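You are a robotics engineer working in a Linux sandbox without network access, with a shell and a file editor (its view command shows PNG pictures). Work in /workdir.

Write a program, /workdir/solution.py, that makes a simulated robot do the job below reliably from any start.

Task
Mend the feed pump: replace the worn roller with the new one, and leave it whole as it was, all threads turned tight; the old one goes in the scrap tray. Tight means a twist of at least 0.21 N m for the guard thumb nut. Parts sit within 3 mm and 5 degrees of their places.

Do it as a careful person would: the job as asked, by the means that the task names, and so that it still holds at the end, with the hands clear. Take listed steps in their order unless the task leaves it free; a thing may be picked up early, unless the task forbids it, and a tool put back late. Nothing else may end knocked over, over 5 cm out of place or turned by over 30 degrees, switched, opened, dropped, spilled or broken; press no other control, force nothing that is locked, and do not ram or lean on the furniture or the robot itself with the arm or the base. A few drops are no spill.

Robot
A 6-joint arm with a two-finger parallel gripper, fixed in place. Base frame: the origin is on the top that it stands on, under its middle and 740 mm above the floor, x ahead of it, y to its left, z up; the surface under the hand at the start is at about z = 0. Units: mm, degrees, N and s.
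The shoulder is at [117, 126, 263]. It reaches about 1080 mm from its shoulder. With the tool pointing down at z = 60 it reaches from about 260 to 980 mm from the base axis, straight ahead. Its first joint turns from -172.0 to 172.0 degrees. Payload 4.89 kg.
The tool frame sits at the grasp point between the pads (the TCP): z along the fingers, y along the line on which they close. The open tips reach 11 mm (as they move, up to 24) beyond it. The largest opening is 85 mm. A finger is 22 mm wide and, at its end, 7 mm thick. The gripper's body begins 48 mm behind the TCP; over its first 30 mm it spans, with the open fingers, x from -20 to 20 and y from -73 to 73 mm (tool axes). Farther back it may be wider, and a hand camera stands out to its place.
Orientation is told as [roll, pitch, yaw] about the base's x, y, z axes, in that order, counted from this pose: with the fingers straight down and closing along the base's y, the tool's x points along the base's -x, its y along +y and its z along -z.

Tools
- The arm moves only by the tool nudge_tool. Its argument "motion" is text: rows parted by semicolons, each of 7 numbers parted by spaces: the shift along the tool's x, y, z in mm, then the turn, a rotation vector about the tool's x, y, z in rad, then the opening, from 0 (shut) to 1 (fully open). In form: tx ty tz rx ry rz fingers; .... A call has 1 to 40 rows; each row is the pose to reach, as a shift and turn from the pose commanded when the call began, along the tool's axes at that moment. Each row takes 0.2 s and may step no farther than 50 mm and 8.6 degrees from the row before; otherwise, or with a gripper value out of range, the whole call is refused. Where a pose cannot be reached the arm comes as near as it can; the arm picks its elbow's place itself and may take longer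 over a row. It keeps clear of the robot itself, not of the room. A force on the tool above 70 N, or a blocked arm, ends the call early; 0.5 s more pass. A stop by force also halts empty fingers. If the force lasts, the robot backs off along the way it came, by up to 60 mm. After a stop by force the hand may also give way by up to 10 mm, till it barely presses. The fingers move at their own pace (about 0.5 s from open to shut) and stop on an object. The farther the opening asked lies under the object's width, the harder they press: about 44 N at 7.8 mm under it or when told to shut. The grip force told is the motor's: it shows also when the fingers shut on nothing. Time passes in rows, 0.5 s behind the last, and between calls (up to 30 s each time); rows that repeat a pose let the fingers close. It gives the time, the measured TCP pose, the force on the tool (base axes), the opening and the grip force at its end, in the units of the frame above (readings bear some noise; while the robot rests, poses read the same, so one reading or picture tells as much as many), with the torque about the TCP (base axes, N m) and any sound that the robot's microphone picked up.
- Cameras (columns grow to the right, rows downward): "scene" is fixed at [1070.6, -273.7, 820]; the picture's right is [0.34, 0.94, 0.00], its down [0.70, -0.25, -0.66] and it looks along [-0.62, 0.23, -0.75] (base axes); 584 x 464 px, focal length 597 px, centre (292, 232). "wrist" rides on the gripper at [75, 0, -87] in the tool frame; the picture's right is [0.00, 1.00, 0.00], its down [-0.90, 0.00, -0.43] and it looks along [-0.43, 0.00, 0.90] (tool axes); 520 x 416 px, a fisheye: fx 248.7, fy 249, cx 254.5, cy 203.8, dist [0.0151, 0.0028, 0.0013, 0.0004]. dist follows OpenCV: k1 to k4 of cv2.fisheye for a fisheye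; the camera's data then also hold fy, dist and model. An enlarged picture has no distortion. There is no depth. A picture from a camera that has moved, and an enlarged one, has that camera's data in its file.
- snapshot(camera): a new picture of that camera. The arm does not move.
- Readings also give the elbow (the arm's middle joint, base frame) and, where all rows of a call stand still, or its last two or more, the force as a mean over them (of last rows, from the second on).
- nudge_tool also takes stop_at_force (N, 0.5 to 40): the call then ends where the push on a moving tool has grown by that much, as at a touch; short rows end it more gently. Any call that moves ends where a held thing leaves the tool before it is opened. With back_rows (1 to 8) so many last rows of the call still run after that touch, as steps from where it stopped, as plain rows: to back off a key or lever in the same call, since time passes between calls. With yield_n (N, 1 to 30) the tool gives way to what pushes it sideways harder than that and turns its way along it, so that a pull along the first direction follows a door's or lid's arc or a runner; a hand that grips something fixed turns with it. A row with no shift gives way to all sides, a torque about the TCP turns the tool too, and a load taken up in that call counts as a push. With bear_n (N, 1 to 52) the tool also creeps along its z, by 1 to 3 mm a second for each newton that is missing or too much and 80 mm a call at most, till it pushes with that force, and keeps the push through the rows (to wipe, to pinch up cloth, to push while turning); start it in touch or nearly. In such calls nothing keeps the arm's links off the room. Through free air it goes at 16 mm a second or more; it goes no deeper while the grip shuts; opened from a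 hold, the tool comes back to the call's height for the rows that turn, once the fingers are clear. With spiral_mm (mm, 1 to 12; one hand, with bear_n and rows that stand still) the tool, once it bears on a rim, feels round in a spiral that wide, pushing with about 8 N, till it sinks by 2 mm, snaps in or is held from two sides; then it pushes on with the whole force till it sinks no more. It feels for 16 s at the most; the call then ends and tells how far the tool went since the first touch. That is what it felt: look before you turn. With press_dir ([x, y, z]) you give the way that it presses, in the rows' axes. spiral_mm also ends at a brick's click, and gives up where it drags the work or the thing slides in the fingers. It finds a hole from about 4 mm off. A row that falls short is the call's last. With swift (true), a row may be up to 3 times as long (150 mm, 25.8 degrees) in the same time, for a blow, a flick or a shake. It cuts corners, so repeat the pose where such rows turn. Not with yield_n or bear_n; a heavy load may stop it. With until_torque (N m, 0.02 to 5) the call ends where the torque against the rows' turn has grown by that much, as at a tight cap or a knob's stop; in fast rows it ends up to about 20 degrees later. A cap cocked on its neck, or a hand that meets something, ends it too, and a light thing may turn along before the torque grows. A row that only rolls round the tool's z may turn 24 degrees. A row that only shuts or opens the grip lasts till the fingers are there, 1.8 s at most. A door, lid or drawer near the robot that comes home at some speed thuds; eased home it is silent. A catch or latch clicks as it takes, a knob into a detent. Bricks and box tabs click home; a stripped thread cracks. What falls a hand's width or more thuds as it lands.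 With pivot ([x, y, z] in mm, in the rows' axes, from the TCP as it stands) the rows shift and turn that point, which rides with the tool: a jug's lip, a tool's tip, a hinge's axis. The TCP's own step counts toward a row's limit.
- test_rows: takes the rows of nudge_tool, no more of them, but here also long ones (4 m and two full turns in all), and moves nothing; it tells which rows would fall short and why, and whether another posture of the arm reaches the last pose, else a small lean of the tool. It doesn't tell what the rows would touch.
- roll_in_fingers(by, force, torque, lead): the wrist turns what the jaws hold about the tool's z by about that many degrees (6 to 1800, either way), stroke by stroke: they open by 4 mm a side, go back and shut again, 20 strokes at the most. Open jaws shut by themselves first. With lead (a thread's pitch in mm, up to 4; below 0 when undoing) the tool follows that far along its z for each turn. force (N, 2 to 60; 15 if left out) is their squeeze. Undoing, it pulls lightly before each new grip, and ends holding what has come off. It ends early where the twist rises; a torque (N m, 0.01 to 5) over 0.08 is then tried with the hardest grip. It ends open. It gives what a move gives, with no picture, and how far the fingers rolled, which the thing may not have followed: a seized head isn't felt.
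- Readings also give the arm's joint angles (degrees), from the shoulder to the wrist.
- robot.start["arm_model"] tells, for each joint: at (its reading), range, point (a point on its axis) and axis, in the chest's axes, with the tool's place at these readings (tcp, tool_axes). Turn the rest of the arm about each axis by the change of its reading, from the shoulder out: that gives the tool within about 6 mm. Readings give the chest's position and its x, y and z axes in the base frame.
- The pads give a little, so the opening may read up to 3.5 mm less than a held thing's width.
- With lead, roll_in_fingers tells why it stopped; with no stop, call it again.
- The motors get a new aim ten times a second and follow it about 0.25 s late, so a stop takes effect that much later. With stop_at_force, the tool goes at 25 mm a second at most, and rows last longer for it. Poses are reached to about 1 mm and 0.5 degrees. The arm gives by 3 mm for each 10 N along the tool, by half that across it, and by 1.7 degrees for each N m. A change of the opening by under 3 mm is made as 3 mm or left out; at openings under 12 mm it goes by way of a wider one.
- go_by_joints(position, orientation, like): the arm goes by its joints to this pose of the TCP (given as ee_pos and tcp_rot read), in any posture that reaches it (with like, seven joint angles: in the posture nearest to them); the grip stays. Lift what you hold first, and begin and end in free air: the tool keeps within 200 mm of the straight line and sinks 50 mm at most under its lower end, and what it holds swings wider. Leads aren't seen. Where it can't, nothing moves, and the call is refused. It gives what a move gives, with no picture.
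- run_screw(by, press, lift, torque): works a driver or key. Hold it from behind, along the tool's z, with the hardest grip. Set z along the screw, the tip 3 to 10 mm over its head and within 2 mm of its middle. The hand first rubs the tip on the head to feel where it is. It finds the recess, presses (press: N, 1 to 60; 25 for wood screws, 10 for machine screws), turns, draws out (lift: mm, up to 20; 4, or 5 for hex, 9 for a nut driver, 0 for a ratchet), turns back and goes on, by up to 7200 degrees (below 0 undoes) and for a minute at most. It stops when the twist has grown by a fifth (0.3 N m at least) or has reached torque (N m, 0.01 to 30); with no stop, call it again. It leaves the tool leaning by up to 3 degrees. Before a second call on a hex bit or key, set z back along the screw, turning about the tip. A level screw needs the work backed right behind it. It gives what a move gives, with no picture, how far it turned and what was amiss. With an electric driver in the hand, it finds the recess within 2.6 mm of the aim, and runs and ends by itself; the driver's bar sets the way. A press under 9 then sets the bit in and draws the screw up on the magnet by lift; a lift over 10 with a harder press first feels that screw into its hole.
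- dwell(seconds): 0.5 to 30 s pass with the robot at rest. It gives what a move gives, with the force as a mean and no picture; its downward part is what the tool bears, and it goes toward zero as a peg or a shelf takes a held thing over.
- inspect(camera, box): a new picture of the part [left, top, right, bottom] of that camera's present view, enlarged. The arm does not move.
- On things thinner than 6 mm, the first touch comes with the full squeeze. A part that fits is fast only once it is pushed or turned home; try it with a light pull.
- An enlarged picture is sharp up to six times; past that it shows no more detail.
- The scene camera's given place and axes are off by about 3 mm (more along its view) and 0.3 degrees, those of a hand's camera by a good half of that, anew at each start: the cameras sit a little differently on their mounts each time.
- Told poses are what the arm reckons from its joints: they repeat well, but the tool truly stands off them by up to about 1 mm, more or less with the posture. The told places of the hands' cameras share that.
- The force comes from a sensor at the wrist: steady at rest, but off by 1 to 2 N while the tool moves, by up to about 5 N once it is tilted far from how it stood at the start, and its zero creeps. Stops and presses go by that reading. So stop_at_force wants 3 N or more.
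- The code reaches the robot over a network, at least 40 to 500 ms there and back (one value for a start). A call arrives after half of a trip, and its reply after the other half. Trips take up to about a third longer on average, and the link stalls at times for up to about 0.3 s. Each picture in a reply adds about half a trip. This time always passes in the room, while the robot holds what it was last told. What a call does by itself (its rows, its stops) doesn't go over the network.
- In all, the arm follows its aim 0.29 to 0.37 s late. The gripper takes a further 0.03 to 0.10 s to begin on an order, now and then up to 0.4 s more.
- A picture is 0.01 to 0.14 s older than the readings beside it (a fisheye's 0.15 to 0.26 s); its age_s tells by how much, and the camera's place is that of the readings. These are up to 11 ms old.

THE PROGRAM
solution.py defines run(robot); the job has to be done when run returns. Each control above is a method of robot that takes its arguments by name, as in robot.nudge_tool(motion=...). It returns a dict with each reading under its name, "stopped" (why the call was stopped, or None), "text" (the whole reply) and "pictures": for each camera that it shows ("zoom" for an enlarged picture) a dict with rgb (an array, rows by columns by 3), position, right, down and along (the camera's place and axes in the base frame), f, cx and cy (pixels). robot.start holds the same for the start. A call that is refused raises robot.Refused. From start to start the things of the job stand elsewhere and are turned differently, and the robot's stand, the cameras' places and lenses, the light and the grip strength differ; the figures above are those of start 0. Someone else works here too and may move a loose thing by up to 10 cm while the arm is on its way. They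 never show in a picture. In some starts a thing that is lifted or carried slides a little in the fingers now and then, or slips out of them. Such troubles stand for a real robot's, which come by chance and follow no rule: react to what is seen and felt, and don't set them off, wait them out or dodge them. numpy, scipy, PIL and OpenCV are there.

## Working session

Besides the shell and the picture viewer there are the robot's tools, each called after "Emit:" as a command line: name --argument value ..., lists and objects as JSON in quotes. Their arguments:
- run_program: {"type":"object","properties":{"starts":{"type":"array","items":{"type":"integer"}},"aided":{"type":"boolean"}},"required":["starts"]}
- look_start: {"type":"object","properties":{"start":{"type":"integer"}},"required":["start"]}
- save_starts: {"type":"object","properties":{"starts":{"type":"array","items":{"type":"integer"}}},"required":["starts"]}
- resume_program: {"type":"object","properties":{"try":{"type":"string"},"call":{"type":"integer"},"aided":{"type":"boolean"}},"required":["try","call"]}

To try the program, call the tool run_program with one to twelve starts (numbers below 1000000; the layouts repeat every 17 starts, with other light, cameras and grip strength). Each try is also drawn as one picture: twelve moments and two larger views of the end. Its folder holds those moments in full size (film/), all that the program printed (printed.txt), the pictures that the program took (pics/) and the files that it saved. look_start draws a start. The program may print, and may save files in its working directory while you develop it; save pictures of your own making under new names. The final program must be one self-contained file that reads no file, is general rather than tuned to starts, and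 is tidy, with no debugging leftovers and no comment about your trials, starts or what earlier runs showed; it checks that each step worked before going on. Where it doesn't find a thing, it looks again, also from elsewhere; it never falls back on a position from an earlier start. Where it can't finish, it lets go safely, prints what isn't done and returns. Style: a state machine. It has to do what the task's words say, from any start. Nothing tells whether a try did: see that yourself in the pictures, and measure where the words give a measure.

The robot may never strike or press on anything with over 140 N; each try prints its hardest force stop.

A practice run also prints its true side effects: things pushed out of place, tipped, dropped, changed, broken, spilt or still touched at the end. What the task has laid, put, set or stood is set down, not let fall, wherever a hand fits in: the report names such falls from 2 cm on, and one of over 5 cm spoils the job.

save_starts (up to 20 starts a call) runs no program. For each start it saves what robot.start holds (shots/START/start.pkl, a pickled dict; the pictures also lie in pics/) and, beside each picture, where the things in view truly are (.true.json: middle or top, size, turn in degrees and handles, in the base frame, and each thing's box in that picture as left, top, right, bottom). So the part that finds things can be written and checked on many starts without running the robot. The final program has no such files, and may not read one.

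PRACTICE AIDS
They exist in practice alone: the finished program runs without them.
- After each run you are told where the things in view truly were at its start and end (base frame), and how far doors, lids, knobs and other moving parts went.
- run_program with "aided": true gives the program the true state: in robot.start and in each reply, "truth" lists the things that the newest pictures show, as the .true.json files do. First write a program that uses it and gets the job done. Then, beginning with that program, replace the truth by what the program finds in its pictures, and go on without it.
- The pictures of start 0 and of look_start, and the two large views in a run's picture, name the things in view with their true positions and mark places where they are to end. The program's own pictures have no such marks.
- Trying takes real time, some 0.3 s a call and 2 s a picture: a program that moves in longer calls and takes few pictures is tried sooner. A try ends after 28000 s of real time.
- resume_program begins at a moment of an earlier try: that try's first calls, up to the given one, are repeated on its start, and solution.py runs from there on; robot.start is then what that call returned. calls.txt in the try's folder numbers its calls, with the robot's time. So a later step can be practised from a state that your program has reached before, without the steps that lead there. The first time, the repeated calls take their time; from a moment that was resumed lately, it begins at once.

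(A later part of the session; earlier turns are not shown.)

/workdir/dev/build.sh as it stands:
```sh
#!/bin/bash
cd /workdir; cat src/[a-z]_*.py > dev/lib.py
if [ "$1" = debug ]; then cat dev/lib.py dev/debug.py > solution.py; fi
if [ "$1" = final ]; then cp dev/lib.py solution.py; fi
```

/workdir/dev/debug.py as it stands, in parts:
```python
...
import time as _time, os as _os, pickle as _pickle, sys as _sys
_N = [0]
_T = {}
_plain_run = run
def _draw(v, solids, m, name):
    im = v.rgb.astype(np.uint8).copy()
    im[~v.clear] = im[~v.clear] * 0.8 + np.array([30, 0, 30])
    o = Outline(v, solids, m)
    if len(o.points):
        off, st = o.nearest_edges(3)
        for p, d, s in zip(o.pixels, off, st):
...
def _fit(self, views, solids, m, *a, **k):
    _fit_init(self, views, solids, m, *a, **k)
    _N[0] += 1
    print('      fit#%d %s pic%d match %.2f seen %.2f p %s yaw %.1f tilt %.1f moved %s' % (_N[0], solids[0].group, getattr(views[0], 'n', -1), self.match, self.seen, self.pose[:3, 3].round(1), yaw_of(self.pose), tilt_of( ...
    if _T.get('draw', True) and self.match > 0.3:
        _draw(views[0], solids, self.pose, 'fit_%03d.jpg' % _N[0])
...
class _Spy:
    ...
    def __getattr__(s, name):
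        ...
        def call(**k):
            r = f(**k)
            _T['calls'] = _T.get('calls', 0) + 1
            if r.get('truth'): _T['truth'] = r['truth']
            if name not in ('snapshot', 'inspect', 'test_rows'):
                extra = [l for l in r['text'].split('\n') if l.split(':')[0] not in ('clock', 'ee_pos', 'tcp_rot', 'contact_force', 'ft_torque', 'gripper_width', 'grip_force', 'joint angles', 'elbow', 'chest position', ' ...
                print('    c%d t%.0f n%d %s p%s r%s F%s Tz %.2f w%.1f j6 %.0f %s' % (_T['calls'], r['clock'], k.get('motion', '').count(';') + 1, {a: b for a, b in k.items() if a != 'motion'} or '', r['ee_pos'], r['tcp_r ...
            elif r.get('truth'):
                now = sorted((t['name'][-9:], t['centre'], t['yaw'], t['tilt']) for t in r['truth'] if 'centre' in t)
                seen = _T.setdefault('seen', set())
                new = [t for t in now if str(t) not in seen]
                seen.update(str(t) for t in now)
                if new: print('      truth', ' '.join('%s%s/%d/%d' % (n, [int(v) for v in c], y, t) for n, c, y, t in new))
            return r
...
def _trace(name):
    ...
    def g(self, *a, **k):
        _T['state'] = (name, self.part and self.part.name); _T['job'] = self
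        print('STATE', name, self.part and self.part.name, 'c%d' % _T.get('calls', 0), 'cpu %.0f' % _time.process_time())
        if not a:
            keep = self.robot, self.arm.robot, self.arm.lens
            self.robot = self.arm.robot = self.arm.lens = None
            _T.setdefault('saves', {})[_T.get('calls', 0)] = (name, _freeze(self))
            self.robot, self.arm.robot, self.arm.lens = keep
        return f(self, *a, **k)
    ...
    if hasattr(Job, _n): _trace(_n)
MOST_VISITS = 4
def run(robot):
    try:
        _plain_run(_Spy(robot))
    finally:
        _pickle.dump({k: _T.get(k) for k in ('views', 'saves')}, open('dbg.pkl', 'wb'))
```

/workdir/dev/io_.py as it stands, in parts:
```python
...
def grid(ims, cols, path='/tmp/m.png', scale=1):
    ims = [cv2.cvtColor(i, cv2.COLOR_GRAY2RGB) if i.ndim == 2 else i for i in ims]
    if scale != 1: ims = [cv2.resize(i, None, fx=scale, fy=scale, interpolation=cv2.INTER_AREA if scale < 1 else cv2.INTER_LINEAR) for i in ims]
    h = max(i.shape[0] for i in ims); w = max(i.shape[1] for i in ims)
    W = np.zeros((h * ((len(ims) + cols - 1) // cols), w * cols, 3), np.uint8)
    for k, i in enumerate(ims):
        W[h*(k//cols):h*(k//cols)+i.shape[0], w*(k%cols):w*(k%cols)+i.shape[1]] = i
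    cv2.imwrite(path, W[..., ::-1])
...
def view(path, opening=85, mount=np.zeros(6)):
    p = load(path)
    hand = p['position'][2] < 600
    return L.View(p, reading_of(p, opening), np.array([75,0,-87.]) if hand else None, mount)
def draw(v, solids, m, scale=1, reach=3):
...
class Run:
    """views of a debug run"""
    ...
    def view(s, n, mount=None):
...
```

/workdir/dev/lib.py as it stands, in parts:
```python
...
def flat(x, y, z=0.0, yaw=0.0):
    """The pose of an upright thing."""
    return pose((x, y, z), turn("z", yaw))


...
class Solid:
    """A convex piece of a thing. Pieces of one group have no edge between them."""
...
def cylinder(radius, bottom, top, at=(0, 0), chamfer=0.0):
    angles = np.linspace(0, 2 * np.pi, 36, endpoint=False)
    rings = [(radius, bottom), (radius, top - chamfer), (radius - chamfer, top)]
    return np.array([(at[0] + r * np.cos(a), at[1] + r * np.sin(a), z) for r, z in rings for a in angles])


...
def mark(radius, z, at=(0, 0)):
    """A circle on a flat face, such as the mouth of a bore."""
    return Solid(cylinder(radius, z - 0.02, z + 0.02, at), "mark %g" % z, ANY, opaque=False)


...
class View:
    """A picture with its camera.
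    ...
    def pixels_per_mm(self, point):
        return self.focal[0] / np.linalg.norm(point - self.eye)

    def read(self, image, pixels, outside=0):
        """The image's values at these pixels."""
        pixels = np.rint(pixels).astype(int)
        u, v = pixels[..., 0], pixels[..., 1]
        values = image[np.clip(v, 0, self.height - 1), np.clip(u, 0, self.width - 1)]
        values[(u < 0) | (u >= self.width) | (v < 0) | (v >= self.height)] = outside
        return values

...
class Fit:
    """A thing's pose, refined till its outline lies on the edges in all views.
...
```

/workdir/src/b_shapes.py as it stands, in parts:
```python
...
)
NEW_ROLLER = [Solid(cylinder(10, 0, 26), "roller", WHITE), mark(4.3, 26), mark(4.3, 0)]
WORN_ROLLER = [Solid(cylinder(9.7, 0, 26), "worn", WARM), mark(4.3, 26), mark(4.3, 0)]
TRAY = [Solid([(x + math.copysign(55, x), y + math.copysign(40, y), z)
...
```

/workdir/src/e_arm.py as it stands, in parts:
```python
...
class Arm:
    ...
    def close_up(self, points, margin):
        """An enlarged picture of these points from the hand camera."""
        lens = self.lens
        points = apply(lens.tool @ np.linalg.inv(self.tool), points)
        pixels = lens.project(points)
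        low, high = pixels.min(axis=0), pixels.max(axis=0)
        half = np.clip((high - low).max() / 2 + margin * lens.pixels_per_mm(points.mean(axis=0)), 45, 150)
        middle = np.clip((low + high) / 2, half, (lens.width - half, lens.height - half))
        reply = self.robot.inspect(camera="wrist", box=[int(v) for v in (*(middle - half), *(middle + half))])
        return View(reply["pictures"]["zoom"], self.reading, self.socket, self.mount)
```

```bash
cd /workdir; ls runs/012_start0/pics | tail -30 | tr '\n' ' '; cat dev/io_.py; sed -n 1,125p runs/012_start0/printed.txt | cut -c1-170
```

```text
157_wrist.json 157_wrist.png 159_wrist.json 159_wrist.png 161_wrist.json 161_wrist.png 163_wrist.json 163_wrist.png 165_wrist.json 165_wrist.png 168_wrist.json 168_wrist.png 170_wrist.json 170_wrist.png 172_wrist.json 172_wrist.png 174_wrist.json 174_wrist.png 176_wrist.json 176_wrist.png 178_wrist.json 178_wrist.png 181_wrist.json 181_wrist.png 183_wrist.json 183_wrist.png 185_wrist.json 185_wrist.png 187_wrist.json 187_wrist.png import json, glob, pickle, numpy as np, cv2
def load(path):
    d = json.load(open(path[:-4] + '.json'))
    d['rgb'] = cv2.imread(path)[..., ::-1].copy()
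    return d
def start(i):
    return pickle.load(open(f'/workdir/shots/{i}/start.pkl', 'rb'))
def truth(i):
    return json.load(open(f'/workdir/shots/{i}/pics/000_scene.true.json'))['things'] + json.load(open(f'/workdir/shots/{i}/pics/000_wrist.true.json'))['things']
def grid(ims, cols, path='/tmp/m.png', scale=1):
    ims = [cv2.cvtColor(i, cv2.COLOR_GRAY2RGB) if i.ndim == 2 else i for i in ims]
    if scale != 1: ims = [cv2.resize(i, None, fx=scale, fy=scale, interpolation=cv2.INTER_AREA if scale < 1 else cv2.INTER_LINEAR) for i in ims]
    h = max(i.shape[0] for i in ims); w = max(i.shape[1] for i in ims)
    W = np.zeros((h * ((len(ims) + cols - 1) // cols), w * cols, 3), np.uint8)
    for k, i in enumerate(ims):
        W[h*(k//cols):h*(k//cols)+i.shape[0], w*(k%cols):w*(k%cols)+i.shape[1]] = i
    cv2.imwrite(path, W[..., ::-1])
import lib as L
from scipy.spatial.transform import Rotation as Rot
def reading_of(p, opening):
    """tool pose from the wrist camera's told pose"""
    A = np.array([p['right'], p['down'], p['along']]).T
    s, c = 0.4305, 0.9026
    B = np.array([[0, 1, 0], [-c, 0, -s], [-s, 0, c]]).T
    R = A @ B.T
    t = np.array(p['position']) - R @ [75, 0, -87]
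    return {'ee_pos': t, 'tcp_rot': Rot.from_matrix(R @ L.DOWN).as_euler('xyz', degrees=True), 'gripper_width': opening}
def view(path, opening=85, mount=np.zeros(6)):
    p = load(path)
    hand = p['position'][2] < 600
    return L.View(p, reading_of(p, opening), np.array([75,0,-87.]) if hand else None, mount)
def draw(v, solids, m, scale=1, reach=3):
    im = v.rgb.astype(np.uint8).copy()
    im[~v.clear] = im[~v.clear] * 0.7 + np.array([50, 0, 50])
    im = cv2.resize(im, None, fx=scale, fy=scale, interpolation=cv2.INTER_CUBIC)
    if solids is None: return im
    o = L.Outline(v, solids, m)
    if len(o.points):
        off, st = o.nearest_edges(reach)
        for p, d, s in zip(o.pixels, off, st):
            col = (0, 255, 0) if abs(d) < 0.7 and s > 0.025 else (255, 255, 0) if abs(d) < 1.2 and s > .025 else (255, 0, 0)
            q = np.rint((p + .5) * scale - .5).astype(int)
            cv2.circle(im, tuple(q.tolist()), 1 if scale > 1 else 0, col, -1)
    return im
import os
class Run:
    """views of a debug run"""
    def __init__(s, d):
        s.d = d; s.dbg = pickle.load(open(d + '/dbg.pkl', 'rb')); s.meta = s.dbg['views']
        s.files = []
        for f in sorted(glob.glob(d + '/pics/*.png')):
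            if f.endswith('scene.png') and '000_' in f: continue
            j = json.load(open(f[:-4] + '.json'))
            s.files.append((f, j))
        s.file = {}
        used = set()
        for n in sorted(s.meta):
            p = s.meta[n][0]
            for f, j in s.files:
                if f not in used and np.allclose(j['position'], p['position'], atol=1e-3) and abs(j['f'] - p['f']) < 1e-2 and abs(j['cx'] - p['cx']) < 1e-2 and np.allclose(j['along'], p['along'], atol=1e-4):
                    s.file[n] = f; used.add(f); break
    def view(s, n, mount=None):
        p, reading, on_hand, m, truth, state, in_hand = s.meta[n]
        p = dict(p); p['rgb'] = cv2.imread(s.file[n])[..., ::-1].copy()
        if on_hand is True: on_hand = np.array([75, 0, -86.2])
        if on_hand is False: on_hand, m = None, np.zeros(6)
        v = L.View(p, reading, on_hand, m if mount is None else mount)
        v.truth, v.state, v.in_hand, v.n, v.reading = truth, state, in_hand, n, reading
        return v
STATE survey None c0 cpu 0
    c1 t1 n2  p[449.3, -18.4, 379.9] r[0.0, -0.1, -6.0] F[0.4, -0.1, -0.1] Tz 0.01 w85.3 j6 -17 
      truth or spider[467, -42, 97]/53/0 p leaflet[558, 235, 133]/13/0 rn roller[491, -38, 73]/53/0 roller[219, -200, 13]/17/0 roller[455, -33, 73]/53/0 roller[469, -66, 
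      fit#1 body pic3 match 0.91 seen 1.00 p [471.  -47.6  -0.5] yaw 52.3 tilt 0.0 moved [-0.2  0.3 -0.5] 
      fit#2 body pic3 match 0.18 seen 1.00 p [462.6 -71.8   4.2] yaw 142.3 tilt 0.0 moved [-0.8  1.5  4.2] 
      fit#3 body pic3 match 0.80 seen 1.00 p [471.  -47.6  -0.5] yaw -127.7 tilt 0.0 moved [-0.2  0.3 -0.5] 
      fit#4 body pic3 match 0.15 seen 1.00 p [462.4 -72.4   0.6] yaw -37.7 tilt 0.0 moved [-0.9  0.9  0.6] 
      fit#5 tray pic4 match 1.00 seen 1.00 p [721.   -1.2   1.2] yaw 29.0 tilt 0.0 moved [-1.2 -0.4  1.2] 
      fit#6 tray pic4 match 0.42 seen 1.00 p [705.9   6.3  -1.1] yaw 119.0 tilt 0.0 moved [ 1.7  1.  -1.1] 
      fit#7 roller pic5 match 0.00 seen 1.00 p [ 287.  -147.9    0. ] yaw -0.0 tilt 0.0 moved [-0.1  0.   0. ] 
    c6 t7 n6  p[358.1, -209.4, 379.7] r[0.0, -0.1, -6.0] F[0.1, 0.3, -0.3] Tz 0.00 w85.3 j6 -51 
      fit#8 roller pic8 match 0.69 seen 1.00 p [ 2.182e+02 -2.012e+02  1.000e-01] yaw -0.0 tilt 0.0 moved [-0.  -0.2  0.1] 
    c9 t10 n8  p[652.0, -100.2, 379.9] r[0.0, 0.0, -6.0] F[-0.7, 0.1, 0.1] Tz 0.01 w85.3 j6 -16 
      truth crap tray[721, 2, 15]/-151/0
STATE calibrate None c10 cpu 4
    c11 t13 n6  p[470.9, -47.7, 250.3] r[0.1, -0.3, -5.5] F[0.4, -0.1, 0.6] Tz 0.01 w85.3 j6 -20 
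    c13 t15 n8  p[471.4, -47.8, 200.0] r[-0.1, 0.0, -95.7] F[0.5, 0.2, 0.5] Tz 0.02 w85.3 j6 70 
    c15 t18 n7  p[471.4, -47.9, 199.9] r[-0.2, -0.1, 174.3] F[0.2, -0.3, 0.2] Tz 0.01 w85.3 j6 160 
      fit#9 body pic12 match 0.90 seen 0.99 p [471.8 -45.9   0. ] yaw 52.4 tilt 0.0 moved [1.5 1.7 0. ] mount [2.22 1.12 0.16] [ 0.06 -0.08 -0.09]
      fit#10 body pic12 match 0.90 seen 0.99 p [471.8 -45.9   0. ] yaw 52.4 tilt 0.0 moved [0. 0. 0.] 
      fit#11 body pic12 match 0.80 seen 0.99 p [471.8 -45.9   0. ] yaw -127.6 tilt 0.0 moved [-0. -0.  0.] 
      fit#12 body pic12 match 0.88 seen 1.00 p [471.7 -45.9   0. ] yaw 52.4 tilt 0.0 moved [-0.1 -0.   0. ] 
      fit#13 body pic14 match 0.91 seen 1.00 p [471.8 -46.    0. ] yaw 52.4 tilt 0.0 moved [ 0.1 -0.1  0. ] 
      fit#14 body pic16 match 0.89 seen 0.98 p [471.8 -45.8   0. ] yaw 52.4 tilt 0.0 moved [0.  0.1 0. ] 
STATE unscrew thumb nut 1 c16 cpu 5
    c17 t20 n3  p[430.7, -98.1, 196.8] r[0.1, 0.0, 162.6] F[0.6, 0.4, 0.2] Tz 0.00 w43.5 j6 162 
      fit#15 body pic18 match 0.93 seen 0.99 p [471.6 -46.2   0. ] yaw 52.4 tilt 0.0 moved [-0.2 -0.3  0. ] 
    c19 t22 n4  p[431.2, -98.8, 165.7] r[0.1, 0.0, 162.7] F[-0.2, 0.3, 0.2] Tz 0.02 w43.5 j6 162 
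      fit#16 nut pic20 match 0.71 seen 1.00 p [431.7 -98.4 120. ] yaw 52.4 tilt 0.0 moved [-0.1  0.   0. ] 
    c21 t24 n2  p[431.2, -98.7, 165.9] r[0.2, 0.0, 162.7] F[-0.1, 0.3, 0.1] Tz 0.02 w43.5 j6 162 
    c22 t25 n4 {'stop_at_force': 6} p[431.5, -98.7, 147.2] r[0.2, 0.0, 162.7] F[-0.2, -0.1, 0.8] Tz 0.03 w43.5 j6 162 
    c23 t27 n1  p[431.5, -98.4, 147.3] r[0.1, 0.0, 162.8] F[-0.7, 1.5, 4.3] Tz 0.04 w27.9 j6 162 
    c24 t31 n17  p[431.5, -98.2, 148.5] r[0.1, 0.0, 126.8] F[1.3, 0.0, -5.6] Tz 0.04 w27.9 j6 -162 
    c25 t40 n36  p[431.5, -98.4, 148.9] r[0.0, 0.2, 126.8] F[1.4, 0.0, -6.0] Tz 0.00 w28.9 j6 -162 
    c26 t48 n36  p[431.6, -98.8, 150.4] r[-0.2, 0.2, 126.6] F[1.7, -0.1, -6.2] Tz -0.01 w29.6 j6 -162 
    c27 t57 n36  p[431.9, -99.1, 151.1] r[-0.2, 0.2, 126.8] F[1.2, 0.0, -6.1] Tz -0.01 w29.9 j6 -162 
    c28 t66 n36  p[431.9, -99.1, 152.4] r[-0.1, 0.2, 126.6] F[1.4, 0.0, -6.3] Tz -0.01 w29.2 j6 -162 
    c29 t75 n36  p[431.5, -98.4, 153.4] r[-0.1, -0.1, 126.7] F[0.4, -0.4, -5.9] Tz -0.01 w27.5 j6 -162 
    c30 t84 n36  p[431.7, -98.4, 156.6] r[0.2, 0.0, 126.8] F[0.2, 0.0, -0.4] Tz -0.01 w27.9 j6 -162 
    c31 t85 n3 {'stop_at_force': 9} p[431.7, -98.8, 170.6] r[0.2, 0.0, 126.8] F[0.1, 0.2, -0.2] Tz 0.01 w27.9 j6 -162 
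STATE park thumb nut 1 c31 cpu 5
      truth or spider[467, -42, 97]/52/0 rn roller[491, -38, 73]/52/0 roller[469, -66, 73]/52/0 thumb nut[431, -98, 152]/151/0 thumb nut[512, 7, 128]/52/0 tor guard[471, 
    c33 t88 n7  p[581.8, -150.1, 192.2] r[0.1, 0.2, 104.8] F[-0.2, 0.1, 0.3] Tz 0.01 w27.9 j6 -135 
      truth thumb nut[582, -149, 174]/129/0
    c35 t90 n4  p[581.6, -150.3, 67.3] r[0.1, 0.2, 104.8] F[-0.1, -0.1, 0.4] Tz 0.04 w27.9 j6 -135 
      truth thumb nut[581, -150, 49]/129/0
      fit#17 nut pic36 match 0.91 seen 0.70 p [ 581.6 -150.3   41.1] yaw -5.6 tilt 0.2 moved [ 0.1 -0.8  1.1] 
    c37 t92 n2  p[582.2, -150.6, 38.2] r[0.1, 0.2, 104.9] F[-0.2, -0.1, 0.3] Tz 0.03 w27.9 j6 -135 
    c38 t94 n7 {'stop_at_force': 4} p[582.1, -150.5, 26.5] r[0.1, 0.2, 104.8] F[-0.1, -0.1, 1.1] Tz 0.03 w27.9 j6 -135 stopped in row 7: FORCE; LINE
    c39 t95 n1  p[582.1, -150.5, 26.4] r[0.1, 0.2, 104.8] F[-0.2, 0.0, 0.8] Tz 0.03 w40.8 j6 -135 
    c40 t96 n2  p[581.8, -150.1, 56.4] r[0.1, 0.2, 104.8] F[0.4, 0.3, 0.1] Tz 0.00 w40.8 j6 -135 
STATE unscrew thumb nut 2 c40 cpu 6
    c41 t101 n21  p[511.4, 5.9, 196.6] r[0.0, 0.2, -178.4] F[0.3, -0.5, 0.2] Tz 0.01 w43.5 j6 162 
      truth roller[455, -33, 73]/52/0 thumb nut[582, -150, 8]/129/0
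      fit#18 body pic42 match 0.85 seen 0.72 p [471.3 -45.5   0. ] yaw 52.2 tilt 0.0 moved [-0.3 -0.   0. ] 
    c43 t103 n4  p[511.7, 6.7, 165.6] r[-0.1, 0.2, -178.4] F[0.5, 0.4, 0.5] Tz 0.02 w43.5 j6 162 
      fit#19 nut pic44 match 0.71 seen 1.00 p [511.6   6.5 120. ] yaw 52.2 tilt 0.0 moved [-0.1  0.1  0. ] 
    c45 t105 n2  p[511.7, 6.7, 165.7] r[-0.1, 0.2, -178.4] F[0.4, 0.2, 0.7] Tz 0.02 w43.5 j6 162 
    c46 t106 n4 {'stop_at_force': 6} p[511.9, 6.6, 146.4] r[-0.1, 0.2, -178.4] F[0.4, 0.4, 0.5] Tz 0.02 w43.5 j6 162 
    c47 t108 n1  p[512.0, 6.3, 146.4] r[0.0, 0.2, -178.4] F[1.4, 0.3, 0.7] Tz 0.06 w29.6 j6 162 
    c48 t112 n17  p[511.9, 6.2, 147.4] r[0.0, 0.0, 145.5] F[0.8, 0.1, -4.5] Tz 0.02 w29.6 j6 -162 
    c49 t121 n36  p[511.7, 6.5, 149.1] r[-0.1, -0.1, 145.5] F[1.3, -0.1, -5.5] Tz 0.01 w28.9 j6 -162 
    c50 t130 n36  p[512.0, 6.5, 149.8] r[0.1, 0.1, 145.4] F[1.0, -0.6, -6.1] Tz -0.01 w27.9 j6 -162 
    c51 t139 n36  p[511.6, 6.6, 150.9] r[-0.1, 0.1, 145.8] F[1.2, -0.2, -6.2] Tz 0.03 w29.2 j6 -162 
    c52 t148 n36  p[511.9, 6.5, 151.5] r[-0.1, 0.0, 145.7] F[0.8, -0.3, -6.0] Tz 0.01 w29.9 j6 -162 
    c53 t157 n36  p[511.6, 6.5, 153.2] r[-0.2, 0.0, 145.8] F[0.7, -0.8, -6.4] Tz 0.01 w29.6 j6 -162 
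    c54 t165 n36  p[511.6, 6.3, 156.1] r[-0.1, 0.0, 145.5] F[-0.2, 0.1, -0.3] Tz 0.01 w28.9 j6 -162 
    c55 t167 n3 {'stop_at_force': 9} p[511.7, 6.5, 170.0] r[-0.1, 0.0, 145.4] F[-0.1, -0.4, -0.5] Tz -0.01 w28.9 j6 -162 
STATE park thumb nut 2 c55 cpu 6
      truth rn roller[491, -37, 73]/53/0 thumb nut[511, 7, 151]/161/0 tor guard[471, -45, 125]/53/0 ump drive[471, -45, 69]/53/0
    c57 t170 n11  p[353.4, -150.3, 190.8] r[0.2, 0.3, 60.1] F[0.2, -0.2, -0.1] Tz 0.02 w28.9 j6 -111 
      truth thumb nut[353, -150, 172]/77/1
    c59 t172 n4  p[353.8, -150.4, 66.0] r[0.2, 0.2, 60.1] F[0.4, 0.0, 0.0] Tz 0.04 w28.9 j6 -111 
      truth thumb nut[353, -150, 47]/77/1
      fit#20 nut pic60 match 0.91 seen 0.72 p [ 353.7 -150.4   39.1] yaw -69.3 tilt 0.2 moved [ 0.2  0.3 -0.5] 
    c61 t174 n2  p[353.5, -150.7, 38.8] r[0.2, 0.2, 60.1] F[1.0, 0.0, 0.1] Tz 0.02 w28.9 j6 -111 
    c62 t176 n7 {'stop_at_force': 4} p[353.7, -150.7, 26.5] r[0.2, 0.2, 60.1] F[0.3, 0.1, 0.3] Tz 0.02 w27.5 j6 -111 stopped in row 7: FORCE; LINE
    c63 t177 n1  p[353.7, -150.7, 26.6] r[0.2, 0.2, 60.1] F[0.4, 0.2, 0.4] Tz 0.01 w41.5 j6 -111 
    c64 t178 n2  p[353.7, -151.0, 56.9] r[0.0, 0.3, 60.1] F[0.2, 0.1, -0.3] Tz 0.02 w41.5 j6 -111 
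STATE lift_off guard c64 cpu 7
      truth thumb nut[353, -150, 8]/83/0
    c66 t181 n9  p[471.0, -45.2, 197.3] r[-0.1, 0.0, 52.2] F[0.0, -0.5, 0.0] Tz 0.01 w27.5 j6 -77 
      fit#21 body pic67 match 0.95 seen 0.86 p [471.8 -45.7   0. ] yaw 52.3 tilt 0.0 moved [-0.2 -0.2  0. ] 
    c68 t183 n4  p[471.5, -45.8, 167.5] r[-0.1, 0.0, 52.2] F[0.4, -0.4, 0.6] Tz 0.04 w27.5 j6 -77 
      fit#22 handle pic69 match 0.99 seen 0.76 p [471.6 -46.  112. ] yaw 52.2 tilt 0.0 moved [-0.2 -0.3  0. ] 
    c70 t185 n2  p[471.4, -45.8, 167.6] r[-0.1, 0.0, 52.2] F[0.4, -0.3, 0.6] Tz 0.05 w27.5 j6 -77 
    c71 t186 n4 {'stop_at_force': 6} p[471.6, -45.7, 148.0] r[-0.1, 0.0, 52.2] F[0.3, -0.2, 0.1] Tz 0.05 w27.5 j6 -77 
    c72 t188 n1  p[471.6, -45.7, 148.1] r[-0.1, 0.0, 52.2] F[0.1, 0.2, 1.3] Tz 0.07 w13.9 j6 -77 
    c73 t190 n6 {'stop_at_force': 15} p[471.9, -45.8, 176.7] r[-0.1, 0.0, 52.2] F[0.0, -0.2, -1.5] Tz 0.01 w13.9 j6 -77 
STATE park guard c73 cpu 7
      truth tor guard[472, -45, 153]/52/0
    c75 t193 n10  p[714.0, -138.0, 191.8] r[-0.1, 0.0, 0.0] F[0.0, 0.1, -0.9] Tz 0.01 w13.9 j6 -24 
      truth tor guard[714, -137, 168]/0/0
    c77 t195 n4  p[714.3, -138.2, 76.6] r[-0.1, -0.1, 0.1] F[0.3, 0.2, -0.6] Tz 0.02 w13.9 j6 -24 
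      truth tor guard[714, -137, 53]/0/0
      fit#23 handle pic78 match 1.00 seen 0.50 p [ 714.1 -138.3   40.2] yaw 0.1 tilt 0.1 moved [-0.  -0.  -0.3] 
    c79 t196 n2  p[714.4, -138.2, 48.3] r[-0.1, 0.0, 0.1] F[0.3, -0.3, -0.5] Tz 0.03 w13.9 j6 -24 
    c80 t199 n7 {'stop_at_force': 4} p[714.5, -138.1, 36.5] r[-0.1, -0.1, 0.1] F[0.0, -0.4, 0.4] Tz 0.03 w13.9 j6 -24 stopped in row 7: FORCE; LINE
    c81 t200 n1  p[714.5, -138.1, 36.5] r[-0.1, 0.0, 0.1] F[0.1, -0.3, 0.7] Tz 0.03 w25.8 j6 -24 
    c82 t201 n2  p[714.1, -138.2, 66.6] r[-0.1, -0.1, 0.1] F[0.2, -0.2, 0.2] Tz 0.00 w25.8 j6 -24 
STATE lift_off spider c82 cpu 8
      truth tor guard[714, -137, 13]/0/0
    c84 t205 n14  p[471.6, -45.8, 191.4] r[0.0, -0.2, 82.5] F[0.6, 0.2, -0.2] Tz 0.00 w32.0 j6 -108 
      fit#24 body pic85 match 0.88 seen 0.87 p [471.6 -45.9   0. ] yaw 52.2 tilt 0.0 moved [-0.2 -0.2  0. ] 
    c86 t207 n5  p[471.8, -45.8, 137.4] r[0.1, -0.2, 82.4] F[0.2, -0.1, 0.5] Tz 0.02 w32.0 j6 -108 
      fit#25 spider pic87 match 0.93 seen 0.73 p [471.7 -45.9  86. ] yaw 52.2 tilt 0.0 moved [ 0.1 -0.   0. ] 
    c88 t209 n2  p[471.8, -45.7, 137.5] r[0.1, -0.2, 82.4] F[0.2, -0.1, 0.6] Tz 0.01 w32.0 j6 -108 
    c89 t211 n4 {'stop_at_force': 6} p[471.8, -45.8, 120.1] r[0.1, -0.2, 82.4] F[0.5, 0.1, 0.2] Tz 0.03 w32.0 j6 -108 
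    c90 t212 n1  p[471.9, -45.8, 120.2] r[0.1, -0.2, 82.4] F[0.5, -0.1, 0.9] Tz 0.03 w18.0 j6 -108 
    c91 t213 n3 {'stop_at_force': 15} p[471.8, -45.7, 132.1] r[0.1, -0.2, 82.4] F[0.1, -0.1, -0.6] Tz 0.01 w18.0 j6 -108 
STATE park spider c91 cpu 8
      truth or spider[467, -42, 109]/53/0
    c93 t217 n12  p[833.5, -66.1, 191.6] r[0.0, -0.3, 90.0] F[-0.5, -0.1, -0.1] Tz 0.02 w18.0 j6 -105 
      truth or spider[829, -63, 168]/60/0
    c95 t219 n4  p[833.9, -66.4, 73.8] r[-0.1, -0.3, 90.0] F[0.3, -0.1, 0.5] Tz 0.02 w18.0 j6 -105 
      truth or spider[829, -63, 50]/60/0
      fit#26 spider pic96 match 0.86 seen 0.41 p [833.9 -66.3  39.4] yaw 60.0 tilt 0.2 moved [-0.  -0.1 -0.2] 
    c97 t220 n2  p[833.7, -66.3, 46.2] r[-0.1, -0.3, 90.0] F[0.2, 0.3, 0.1] Tz 0.02 w18.0 j6 -105 
    c98 t223 n7 {'stop_at_force': 4} p[833.6, -66.3, 34.5] r[-0.1, -0.3, 90.0] F[0.6, -0.4, 0.8] Tz 0.02 w18.0 j6 -105 stopped in row 7: FORCE; LINE
    c99 t224 n1  p[833.6, -66.3, 34.4] r[-0.1, -0.3, 90.0] F[0.2, -0.3, 0.5] Tz 0.03 w30.3 j6 -105 
    c100 t225 n2  p[834.1, -66.4, 64.6] r[-0.1, -0.3, 90.0] F[0.7, -0.2, -0.7] Tz 0.00 w30.3 j6 -105 
STATE tell_worn worn roller c100 cpu 9
    c101 t228 n13  p[471.4, -45.7, 192.0] r[0.1, -0.1, 90.0] F[0.6, 0.2, 0.2] Tz 0.01 w60.5 j6 -115 
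      truth or spider[829, -63, 11]/60/0
      fit#27 body pic102 match 0.88 seen 0.96 p [471.6 -45.9   0. ] yaw 52.3 tilt 0.0 moved [ 0. -0.  0.] 
```

```bash
cd /workdir/dev; cat > /tmp/t1.py <<'E'
import sys; sys.path.insert(0,'/workdir/dev')
from io_ import *
ims=[]
for s,n,p in ((0,108,(491,-38.1)),(1,107,(515.8,-290.3)),(5,107,(523.8,-171.6))):
    R=Run(f'/workdir/runs/012_start{s}'); v=R.view(n)
    ims.append(draw(v,L.WORN_ROLLER,L.flat(*p,60)))
    print(v.rgb.shape)
R=Run('/workdir/runs/012_start0'); ims.append(draw(R.view(102),None,None)); ims.append(draw(R.view(20),L.NUT,L.flat(431.7,-98.4,120))); ims.append(draw(R.view(8),L.NEW_ROLLER,L.flat(218.2,-201.2,0)))
grid(ims,3,scale=0.7)
E
python /tmp/t1.py
```

```text
(520, 520, 3)
(520, 520, 3)
(520, 520, 3)
```

View /tmp/m.png

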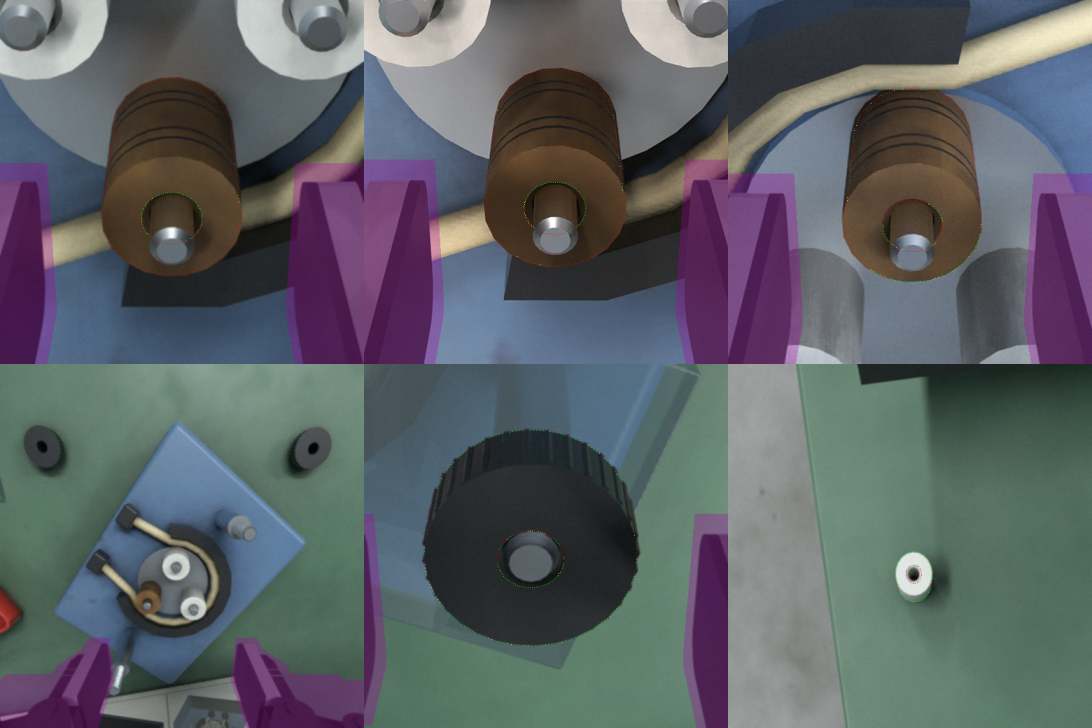

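```bash
cd /workdir/dev; cat > /tmp/t1.py <<'E'
import sys; sys.path.insert(0,'/workdir/dev')
from io_ import *
def small(R,n,k):
    p, reading, on_hand, m, truth, state, in_hand = R.meta[n]
    p = dict(p); rgb = cv2.imread(R.file[n])[..., ::-1]
    p['rgb']=cv2.resize(rgb,None,fx=k,fy=k,interpolation=cv2.INTER_AREA)
    for key in ('f','fy','cx','cy'):
        if key in p: p[key]=p[key]*k
    return L.View(p,reading,on_hand,m)
for s,n,p in ((0,108,(491,-38.1)),(1,107,(515.8,-290.3)),(5,107,(523.8,-171.6)),(3,109,(426.9,-214))):
    R=Run(f'/workdir/runs/012_start{s}')
    for k in (1,0.5,0.4):
        v=small(R,n,k); out=[]
        for r in (9.5,9.7,9.85,10):
            sol=[L.Solid(L.cylinder(r,0,26),'worn',L.WARM),L.mark(4.3,26)]
            f=L.Fit([v],sol,L.flat(*p,60)); out.append(round(f.match,2))
        print(s,k,round(v.pixels_per_mm(np.array([*p,86])),1),out)
E
python /tmp/t1.py
```

```text
0 1 10.0 [0.26, 0.4, 0.61, 0.92]
0 0.5 5.0 [0.45, 0.55, 0.93, 0.94]
0 0.4 4.0 [0.47, 0.67, 0.92, 0.91]
1 1 10.2 [0.35, 0.43, 0.64, 0.91]
1 0.5 5.1 [0.44, 0.57, 0.93, 0.93]
1 0.4 4.1 [0.47, 0.66, 0.94, 0.92]
5 1 9.9 [0.41, 0.45, 0.62, 0.87]
5 0.5 5.0 [0.52, 0.63, 0.89, 0.9]
5 0.4 4.0 [0.53, 0.68, 0.91, 0.89]
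3 1 9.7 [0.35, 0.24, 0.45, 0.93]
3 0.5 4.9 [0.29, 0.51, 0.9, 0.92]
3 0.4 3.9 [0.36, 0.62, 0.94, 0.92]
```

```bash
cd /workdir; python - <<'E'
import re
def sub(path, a, b):
    s=open(path).read(); assert s.count(a)==1,(path,a,s.count(a)); open(path,'w').write(s.replace(a,b))
sub('src/b_shapes.py','cylinder(9.7, 0, 26)','cylinder(10, 0, 26)')
sub('src/e_arm.py','''        half = np.clip((high - low).max() / 2 + margin * lens.pixels_per_mm(points.mean(axis=0)), 45, 150)
''','''        scale = lens.pixels_per_mm(points.mean(axis=0))
        half = np.clip((high - low).max() / 2 + margin * scale, max(45, 50 * scale), 150)
''')
s=open('dev/debug.py').read()
s=s.replace("_N = [0]\n","""_N = [0]
_LOG = open('log.txt', 'w')
_say = print
def _log(*a):
    _say(*a, file=_LOG, flush=True)
def print(*a):
    _log('>>', *a); _say('c%d' % _T.get('calls', 0), *a)
np.set_printoptions(suppress=True)
""",1)
s=s.replace("    print('      fit#","    _log('      fit#").replace("print('    c%d t","_log('    c%d t").replace("if new: print(","if new: _log(").replace("print('STATE'","_log('STATE'")
s=s.replace("        _plain_run(_Spy(robot))\n","        _plain_run(_Spy(robot))\n    except Exception:\n        import traceback; _log(traceback.format_exc()); raise\n")
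s=s.replace("MOST_VISITS = 4","MOST_VISITS = 3")
open('dev/debug.py','w').write(s)
E
dev/build.sh debug; cd /tmp && python -c "import sys; sys.path.insert(0,'/workdir'); import solution"
```

```text
(no output)
```

Emit:
run_program --starts '[0,1,3,5]' --aided true

```text
start 0: the program ran to its end; ended at 564 s after 324 calls; force stops 0; side effects: none; picture: runs/013_start0/film.png
truly, at the start (base frame, mm): feed pump drive middle [472.0, -46.0, 69.0], turned 53.0 degrees; roller middle [455.0, -33.0, 73.0], turned 53.0 degrees; roller middle [469.0, -66.0, 73.0], turned 53.0 degrees; roller middle [219.0, -200.0, 13.0], turned 17.0 degrees; rotor spider middle [467.0, -42.0, 97.0], turned 53.0 degrees; rotor guard middle [472.0, -46.0, 125.0], turned 53.0 degrees; guard thumb nut middle [432.0, -98.0, 128.0], turned 53.0 degrees; guard thumb nut middle [512.0, 7.0, 128.0], turned 53.0 degrees; worn roller middle [491.0, -38.0, 73.0], turned 53.0 degrees; scrap tray inside top [721.0, 2.0, 4.0], turned -151.0 degrees; feed pump leaflet middle [558.0, 235.0, 133.0], turned 13.0 degrees; scrap tray middle [721.0, 2.0, 15.0], turned -151.0 degrees
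truly, at the end (base frame, mm): feed pump drive middle [471.0, -45.0, 69.0], turned 53.0 degrees; roller middle [454.0, -32.0, 73.0], turned 53.0 degrees; roller middle [469.0, -65.0, 73.0], turned 53.0 degrees; roller middle [490.0, -37.0, 73.0], turned -137.0 degrees; rotor spider middle [467.0, -41.0, 97.0], turned 53.0 degrees; rotor guard middle [471.0, -45.0, 124.0], turned 53.0 degrees; guard thumb nut middle [431.0, -97.0, 128.0], turned 135.0 degrees; guard thumb nut middle [511.0, 8.0, 128.0], turned -38.0 degrees; worn roller middle [722.0, 2.0, 17.0], turned 50.0 degrees; scrap tray inside top [721.0, 2.0, 4.0], turned -151.0 degrees; feed pump leaflet middle [558.0, 235.0, 133.0], turned 13.0 degrees; scrap tray middle [721.0, 2.0, 15.0], turned -151.0 degrees
c127 the new roller is not where it was
c282 the thumb nut 1 is tight: 0.44 N m
c320 the thumb nut 2 is tight: 0.40 N m
c324 The pump is mended.

start 1: the program ran to its end; ended at 612 s after 281 calls; force stops 0; side effects: none; picture: runs/013_start1/film.png
truly, at the start (base frame, mm): feed pump drive middle [499.0, -277.0, 69.0], turned -7.0 degrees; roller middle [501.0, -257.0, 73.0], turned -7.0 degrees; roller middle [480.0, -286.0, 73.0], turned -7.0 degrees; roller middle [387.0, -437.0, 13.0], turned 141.0 degrees; rotor spider middle [500.0, -272.0, 97.0], turned -7.0 degrees; rotor guard middle [499.0, -277.0, 125.0], turned -7.0 degrees; guard thumb nut middle [433.0, -269.0, 128.0], turned -7.0 degrees; guard thumb nut middle [564.0, -286.0, 128.0], turned -7.0 degrees; worn roller middle [516.0, -290.0, 73.0], turned -7.0 degrees; scrap tray inside top [652.0, -436.0, 4.0], turned -21.0 degrees
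truly, at the end (base frame, mm): feed pump drive middle [499.0, -276.0, 69.0], turned -6.0 degrees; roller middle [502.0, -255.0, 73.0], turned -6.0 degrees; roller middle [480.0, -284.0, 73.0], turned -6.0 degrees; roller middle [516.0, -289.0, 73.0], turned 165.0 degrees; rotor spider middle [500.0, -271.0, 97.0], turned -7.0 degrees; rotor guard middle [500.0, -276.0, 124.0], turned -6.0 degrees; guard thumb nut middle [434.0, -269.0, 128.0], turned 73.0 degrees; guard thumb nut middle [565.0, -283.0, 128.0], turned 62.0 degrees; worn roller middle [653.0, -436.0, 17.0], turned -7.0 degrees; scrap tray inside top [652.0, -436.0, 4.0], turned -21.0 degrees; scrap tray middle [652.0, -436.0, 15.0], turned -21.0 degrees; feed pump leaflet middle [653.0, -34.0, 133.0], turned -43.0 degrees
c219 the thumb nut 1 is tight: 0.42 N m
c277 the thumb nut 2 is tight: 0.40 N m
c281 The pump is mended.

start 3: the program ran to its end; ended at 300 s after 174 calls; force stops 0; side effects: none; picture: runs/013_start3/film.png
truly, at the start (base frame, mm): feed pump drive middle [410.0, -203.0, 69.0], turned -4.0 degrees; roller middle [411.0, -182.0, 73.0], turned -4.0 degrees; roller middle [391.0, -212.0, 73.0], turned -4.0 degrees; roller middle [548.0, -118.0, 13.0], turned 121.0 degrees; rotor spider middle [410.0, -197.0, 97.0], turned -4.0 degrees; rotor guard middle [410.0, -203.0, 125.0], turned -4.0 degrees; guard thumb nut middle [344.0, -198.0, 128.0], turned -4.0 degrees; guard thumb nut middle [476.0, -207.0, 128.0], turned -4.0 degrees; worn roller middle [427.0, -214.0, 73.0], turned -4.0 degrees; scrap tray inside top [754.0, -127.0, 4.0], turned -18.0 degrees
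truly, at the end (base frame, mm): feed pump drive middle [410.0, -203.0, 69.0], turned -4.0 degrees; roller middle [411.0, -182.0, 73.0], turned -4.0 degrees; roller middle [391.0, -212.0, 73.0], turned -4.0 degrees; roller middle [428.0, -214.0, 73.0], turned 73.0 degrees; rotor spider middle [410.0, -197.0, 97.0], turned -4.0 degrees; rotor guard middle [676.0, -304.0, 13.0], turned 0.0 degrees; guard thumb nut middle [594.0, -221.0, 8.0], turned 107.0 degrees; guard thumb nut middle [594.0, -161.0, 8.0], turned 90.0 degrees; worn roller middle [754.0, -127.0, 17.0], turned 25.0 degrees; scrap tray inside top [754.0, -127.0, 4.0], turned -18.0 degrees; scrap tray middle [754.0, -127.0, 15.0], turned -18.0 degrees
c170 the guard is not where it was
c174 the fingers cannot get at the guard
c174 the fingers cannot get at the guard
c174 NOT DONE: the guard is not fitted
c174 NOT DONE: the thumb nut 1 is not fitted
c174 NOT DONE: the thumb nut 2 is not fitted

start 5: the program ran to its end; ended at 608 s after 317 calls; force stops 0; side effects: none; picture: runs/013_start5/film.png
truly, at the start (base frame, mm): feed pump drive middle [520.0, -151.0, 69.0], turned -48.0 degrees; roller middle [500.0, -144.0, 73.0], turned -48.0 degrees; roller middle [324.0, -273.0, 13.0], turned 86.0 degrees; rotor spider middle [524.0, -147.0, 97.0], turned -48.0 degrees; rotor guard middle [520.0, -151.0, 125.0], turned -48.0 degrees; guard thumb nut middle [475.0, -102.0, 128.0], turned -48.0 degrees; guard thumb nut middle [564.0, -200.0, 128.0], turned -48.0 degrees; worn roller middle [524.0, -171.0, 73.0], turned -48.0 degrees; scrap tray inside top [773.0, -50.0, 4.0], turned 19.0 degrees; scrap tray middle [773.0, -50.0, 15.0], turned 19.0 degrees
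truly, at the end (base frame, mm): feed pump drive middle [520.0, -150.0, 69.0], turned -47.0 degrees; roller middle [536.0, -136.0, 73.0], turned -47.0 degrees; roller middle [500.0, -144.0, 73.0], turned -47.0 degrees; roller middle [525.0, -171.0, 73.0], turned -152.0 degrees; rotor spider middle [524.0, -147.0, 97.0], turned -47.0 degrees; rotor guard middle [521.0, -151.0, 124.0], turned -48.0 degrees; guard thumb nut middle [475.0, -102.0, 128.0], turned 49.0 degrees; guard thumb nut middle [565.0, -199.0, 128.0], turned -124.0 degrees; worn roller middle [774.0, -51.0, 17.0], turned -27.0 degrees; scrap tray inside top [773.0, -50.0, 4.0], turned 19.0 degrees; scrap tray middle [773.0, -50.0, 15.0], turned 19.0 degrees; feed pump leaflet middle [571.0, 193.0, 133.0], turned 4.0 degrees
c168 the spider is not where it was
c255 the thumb nut 1 is tight: 0.43 N m
c313 the thumb nut 2 is tight: 0.48 N m
c317 The pump is mended.
```

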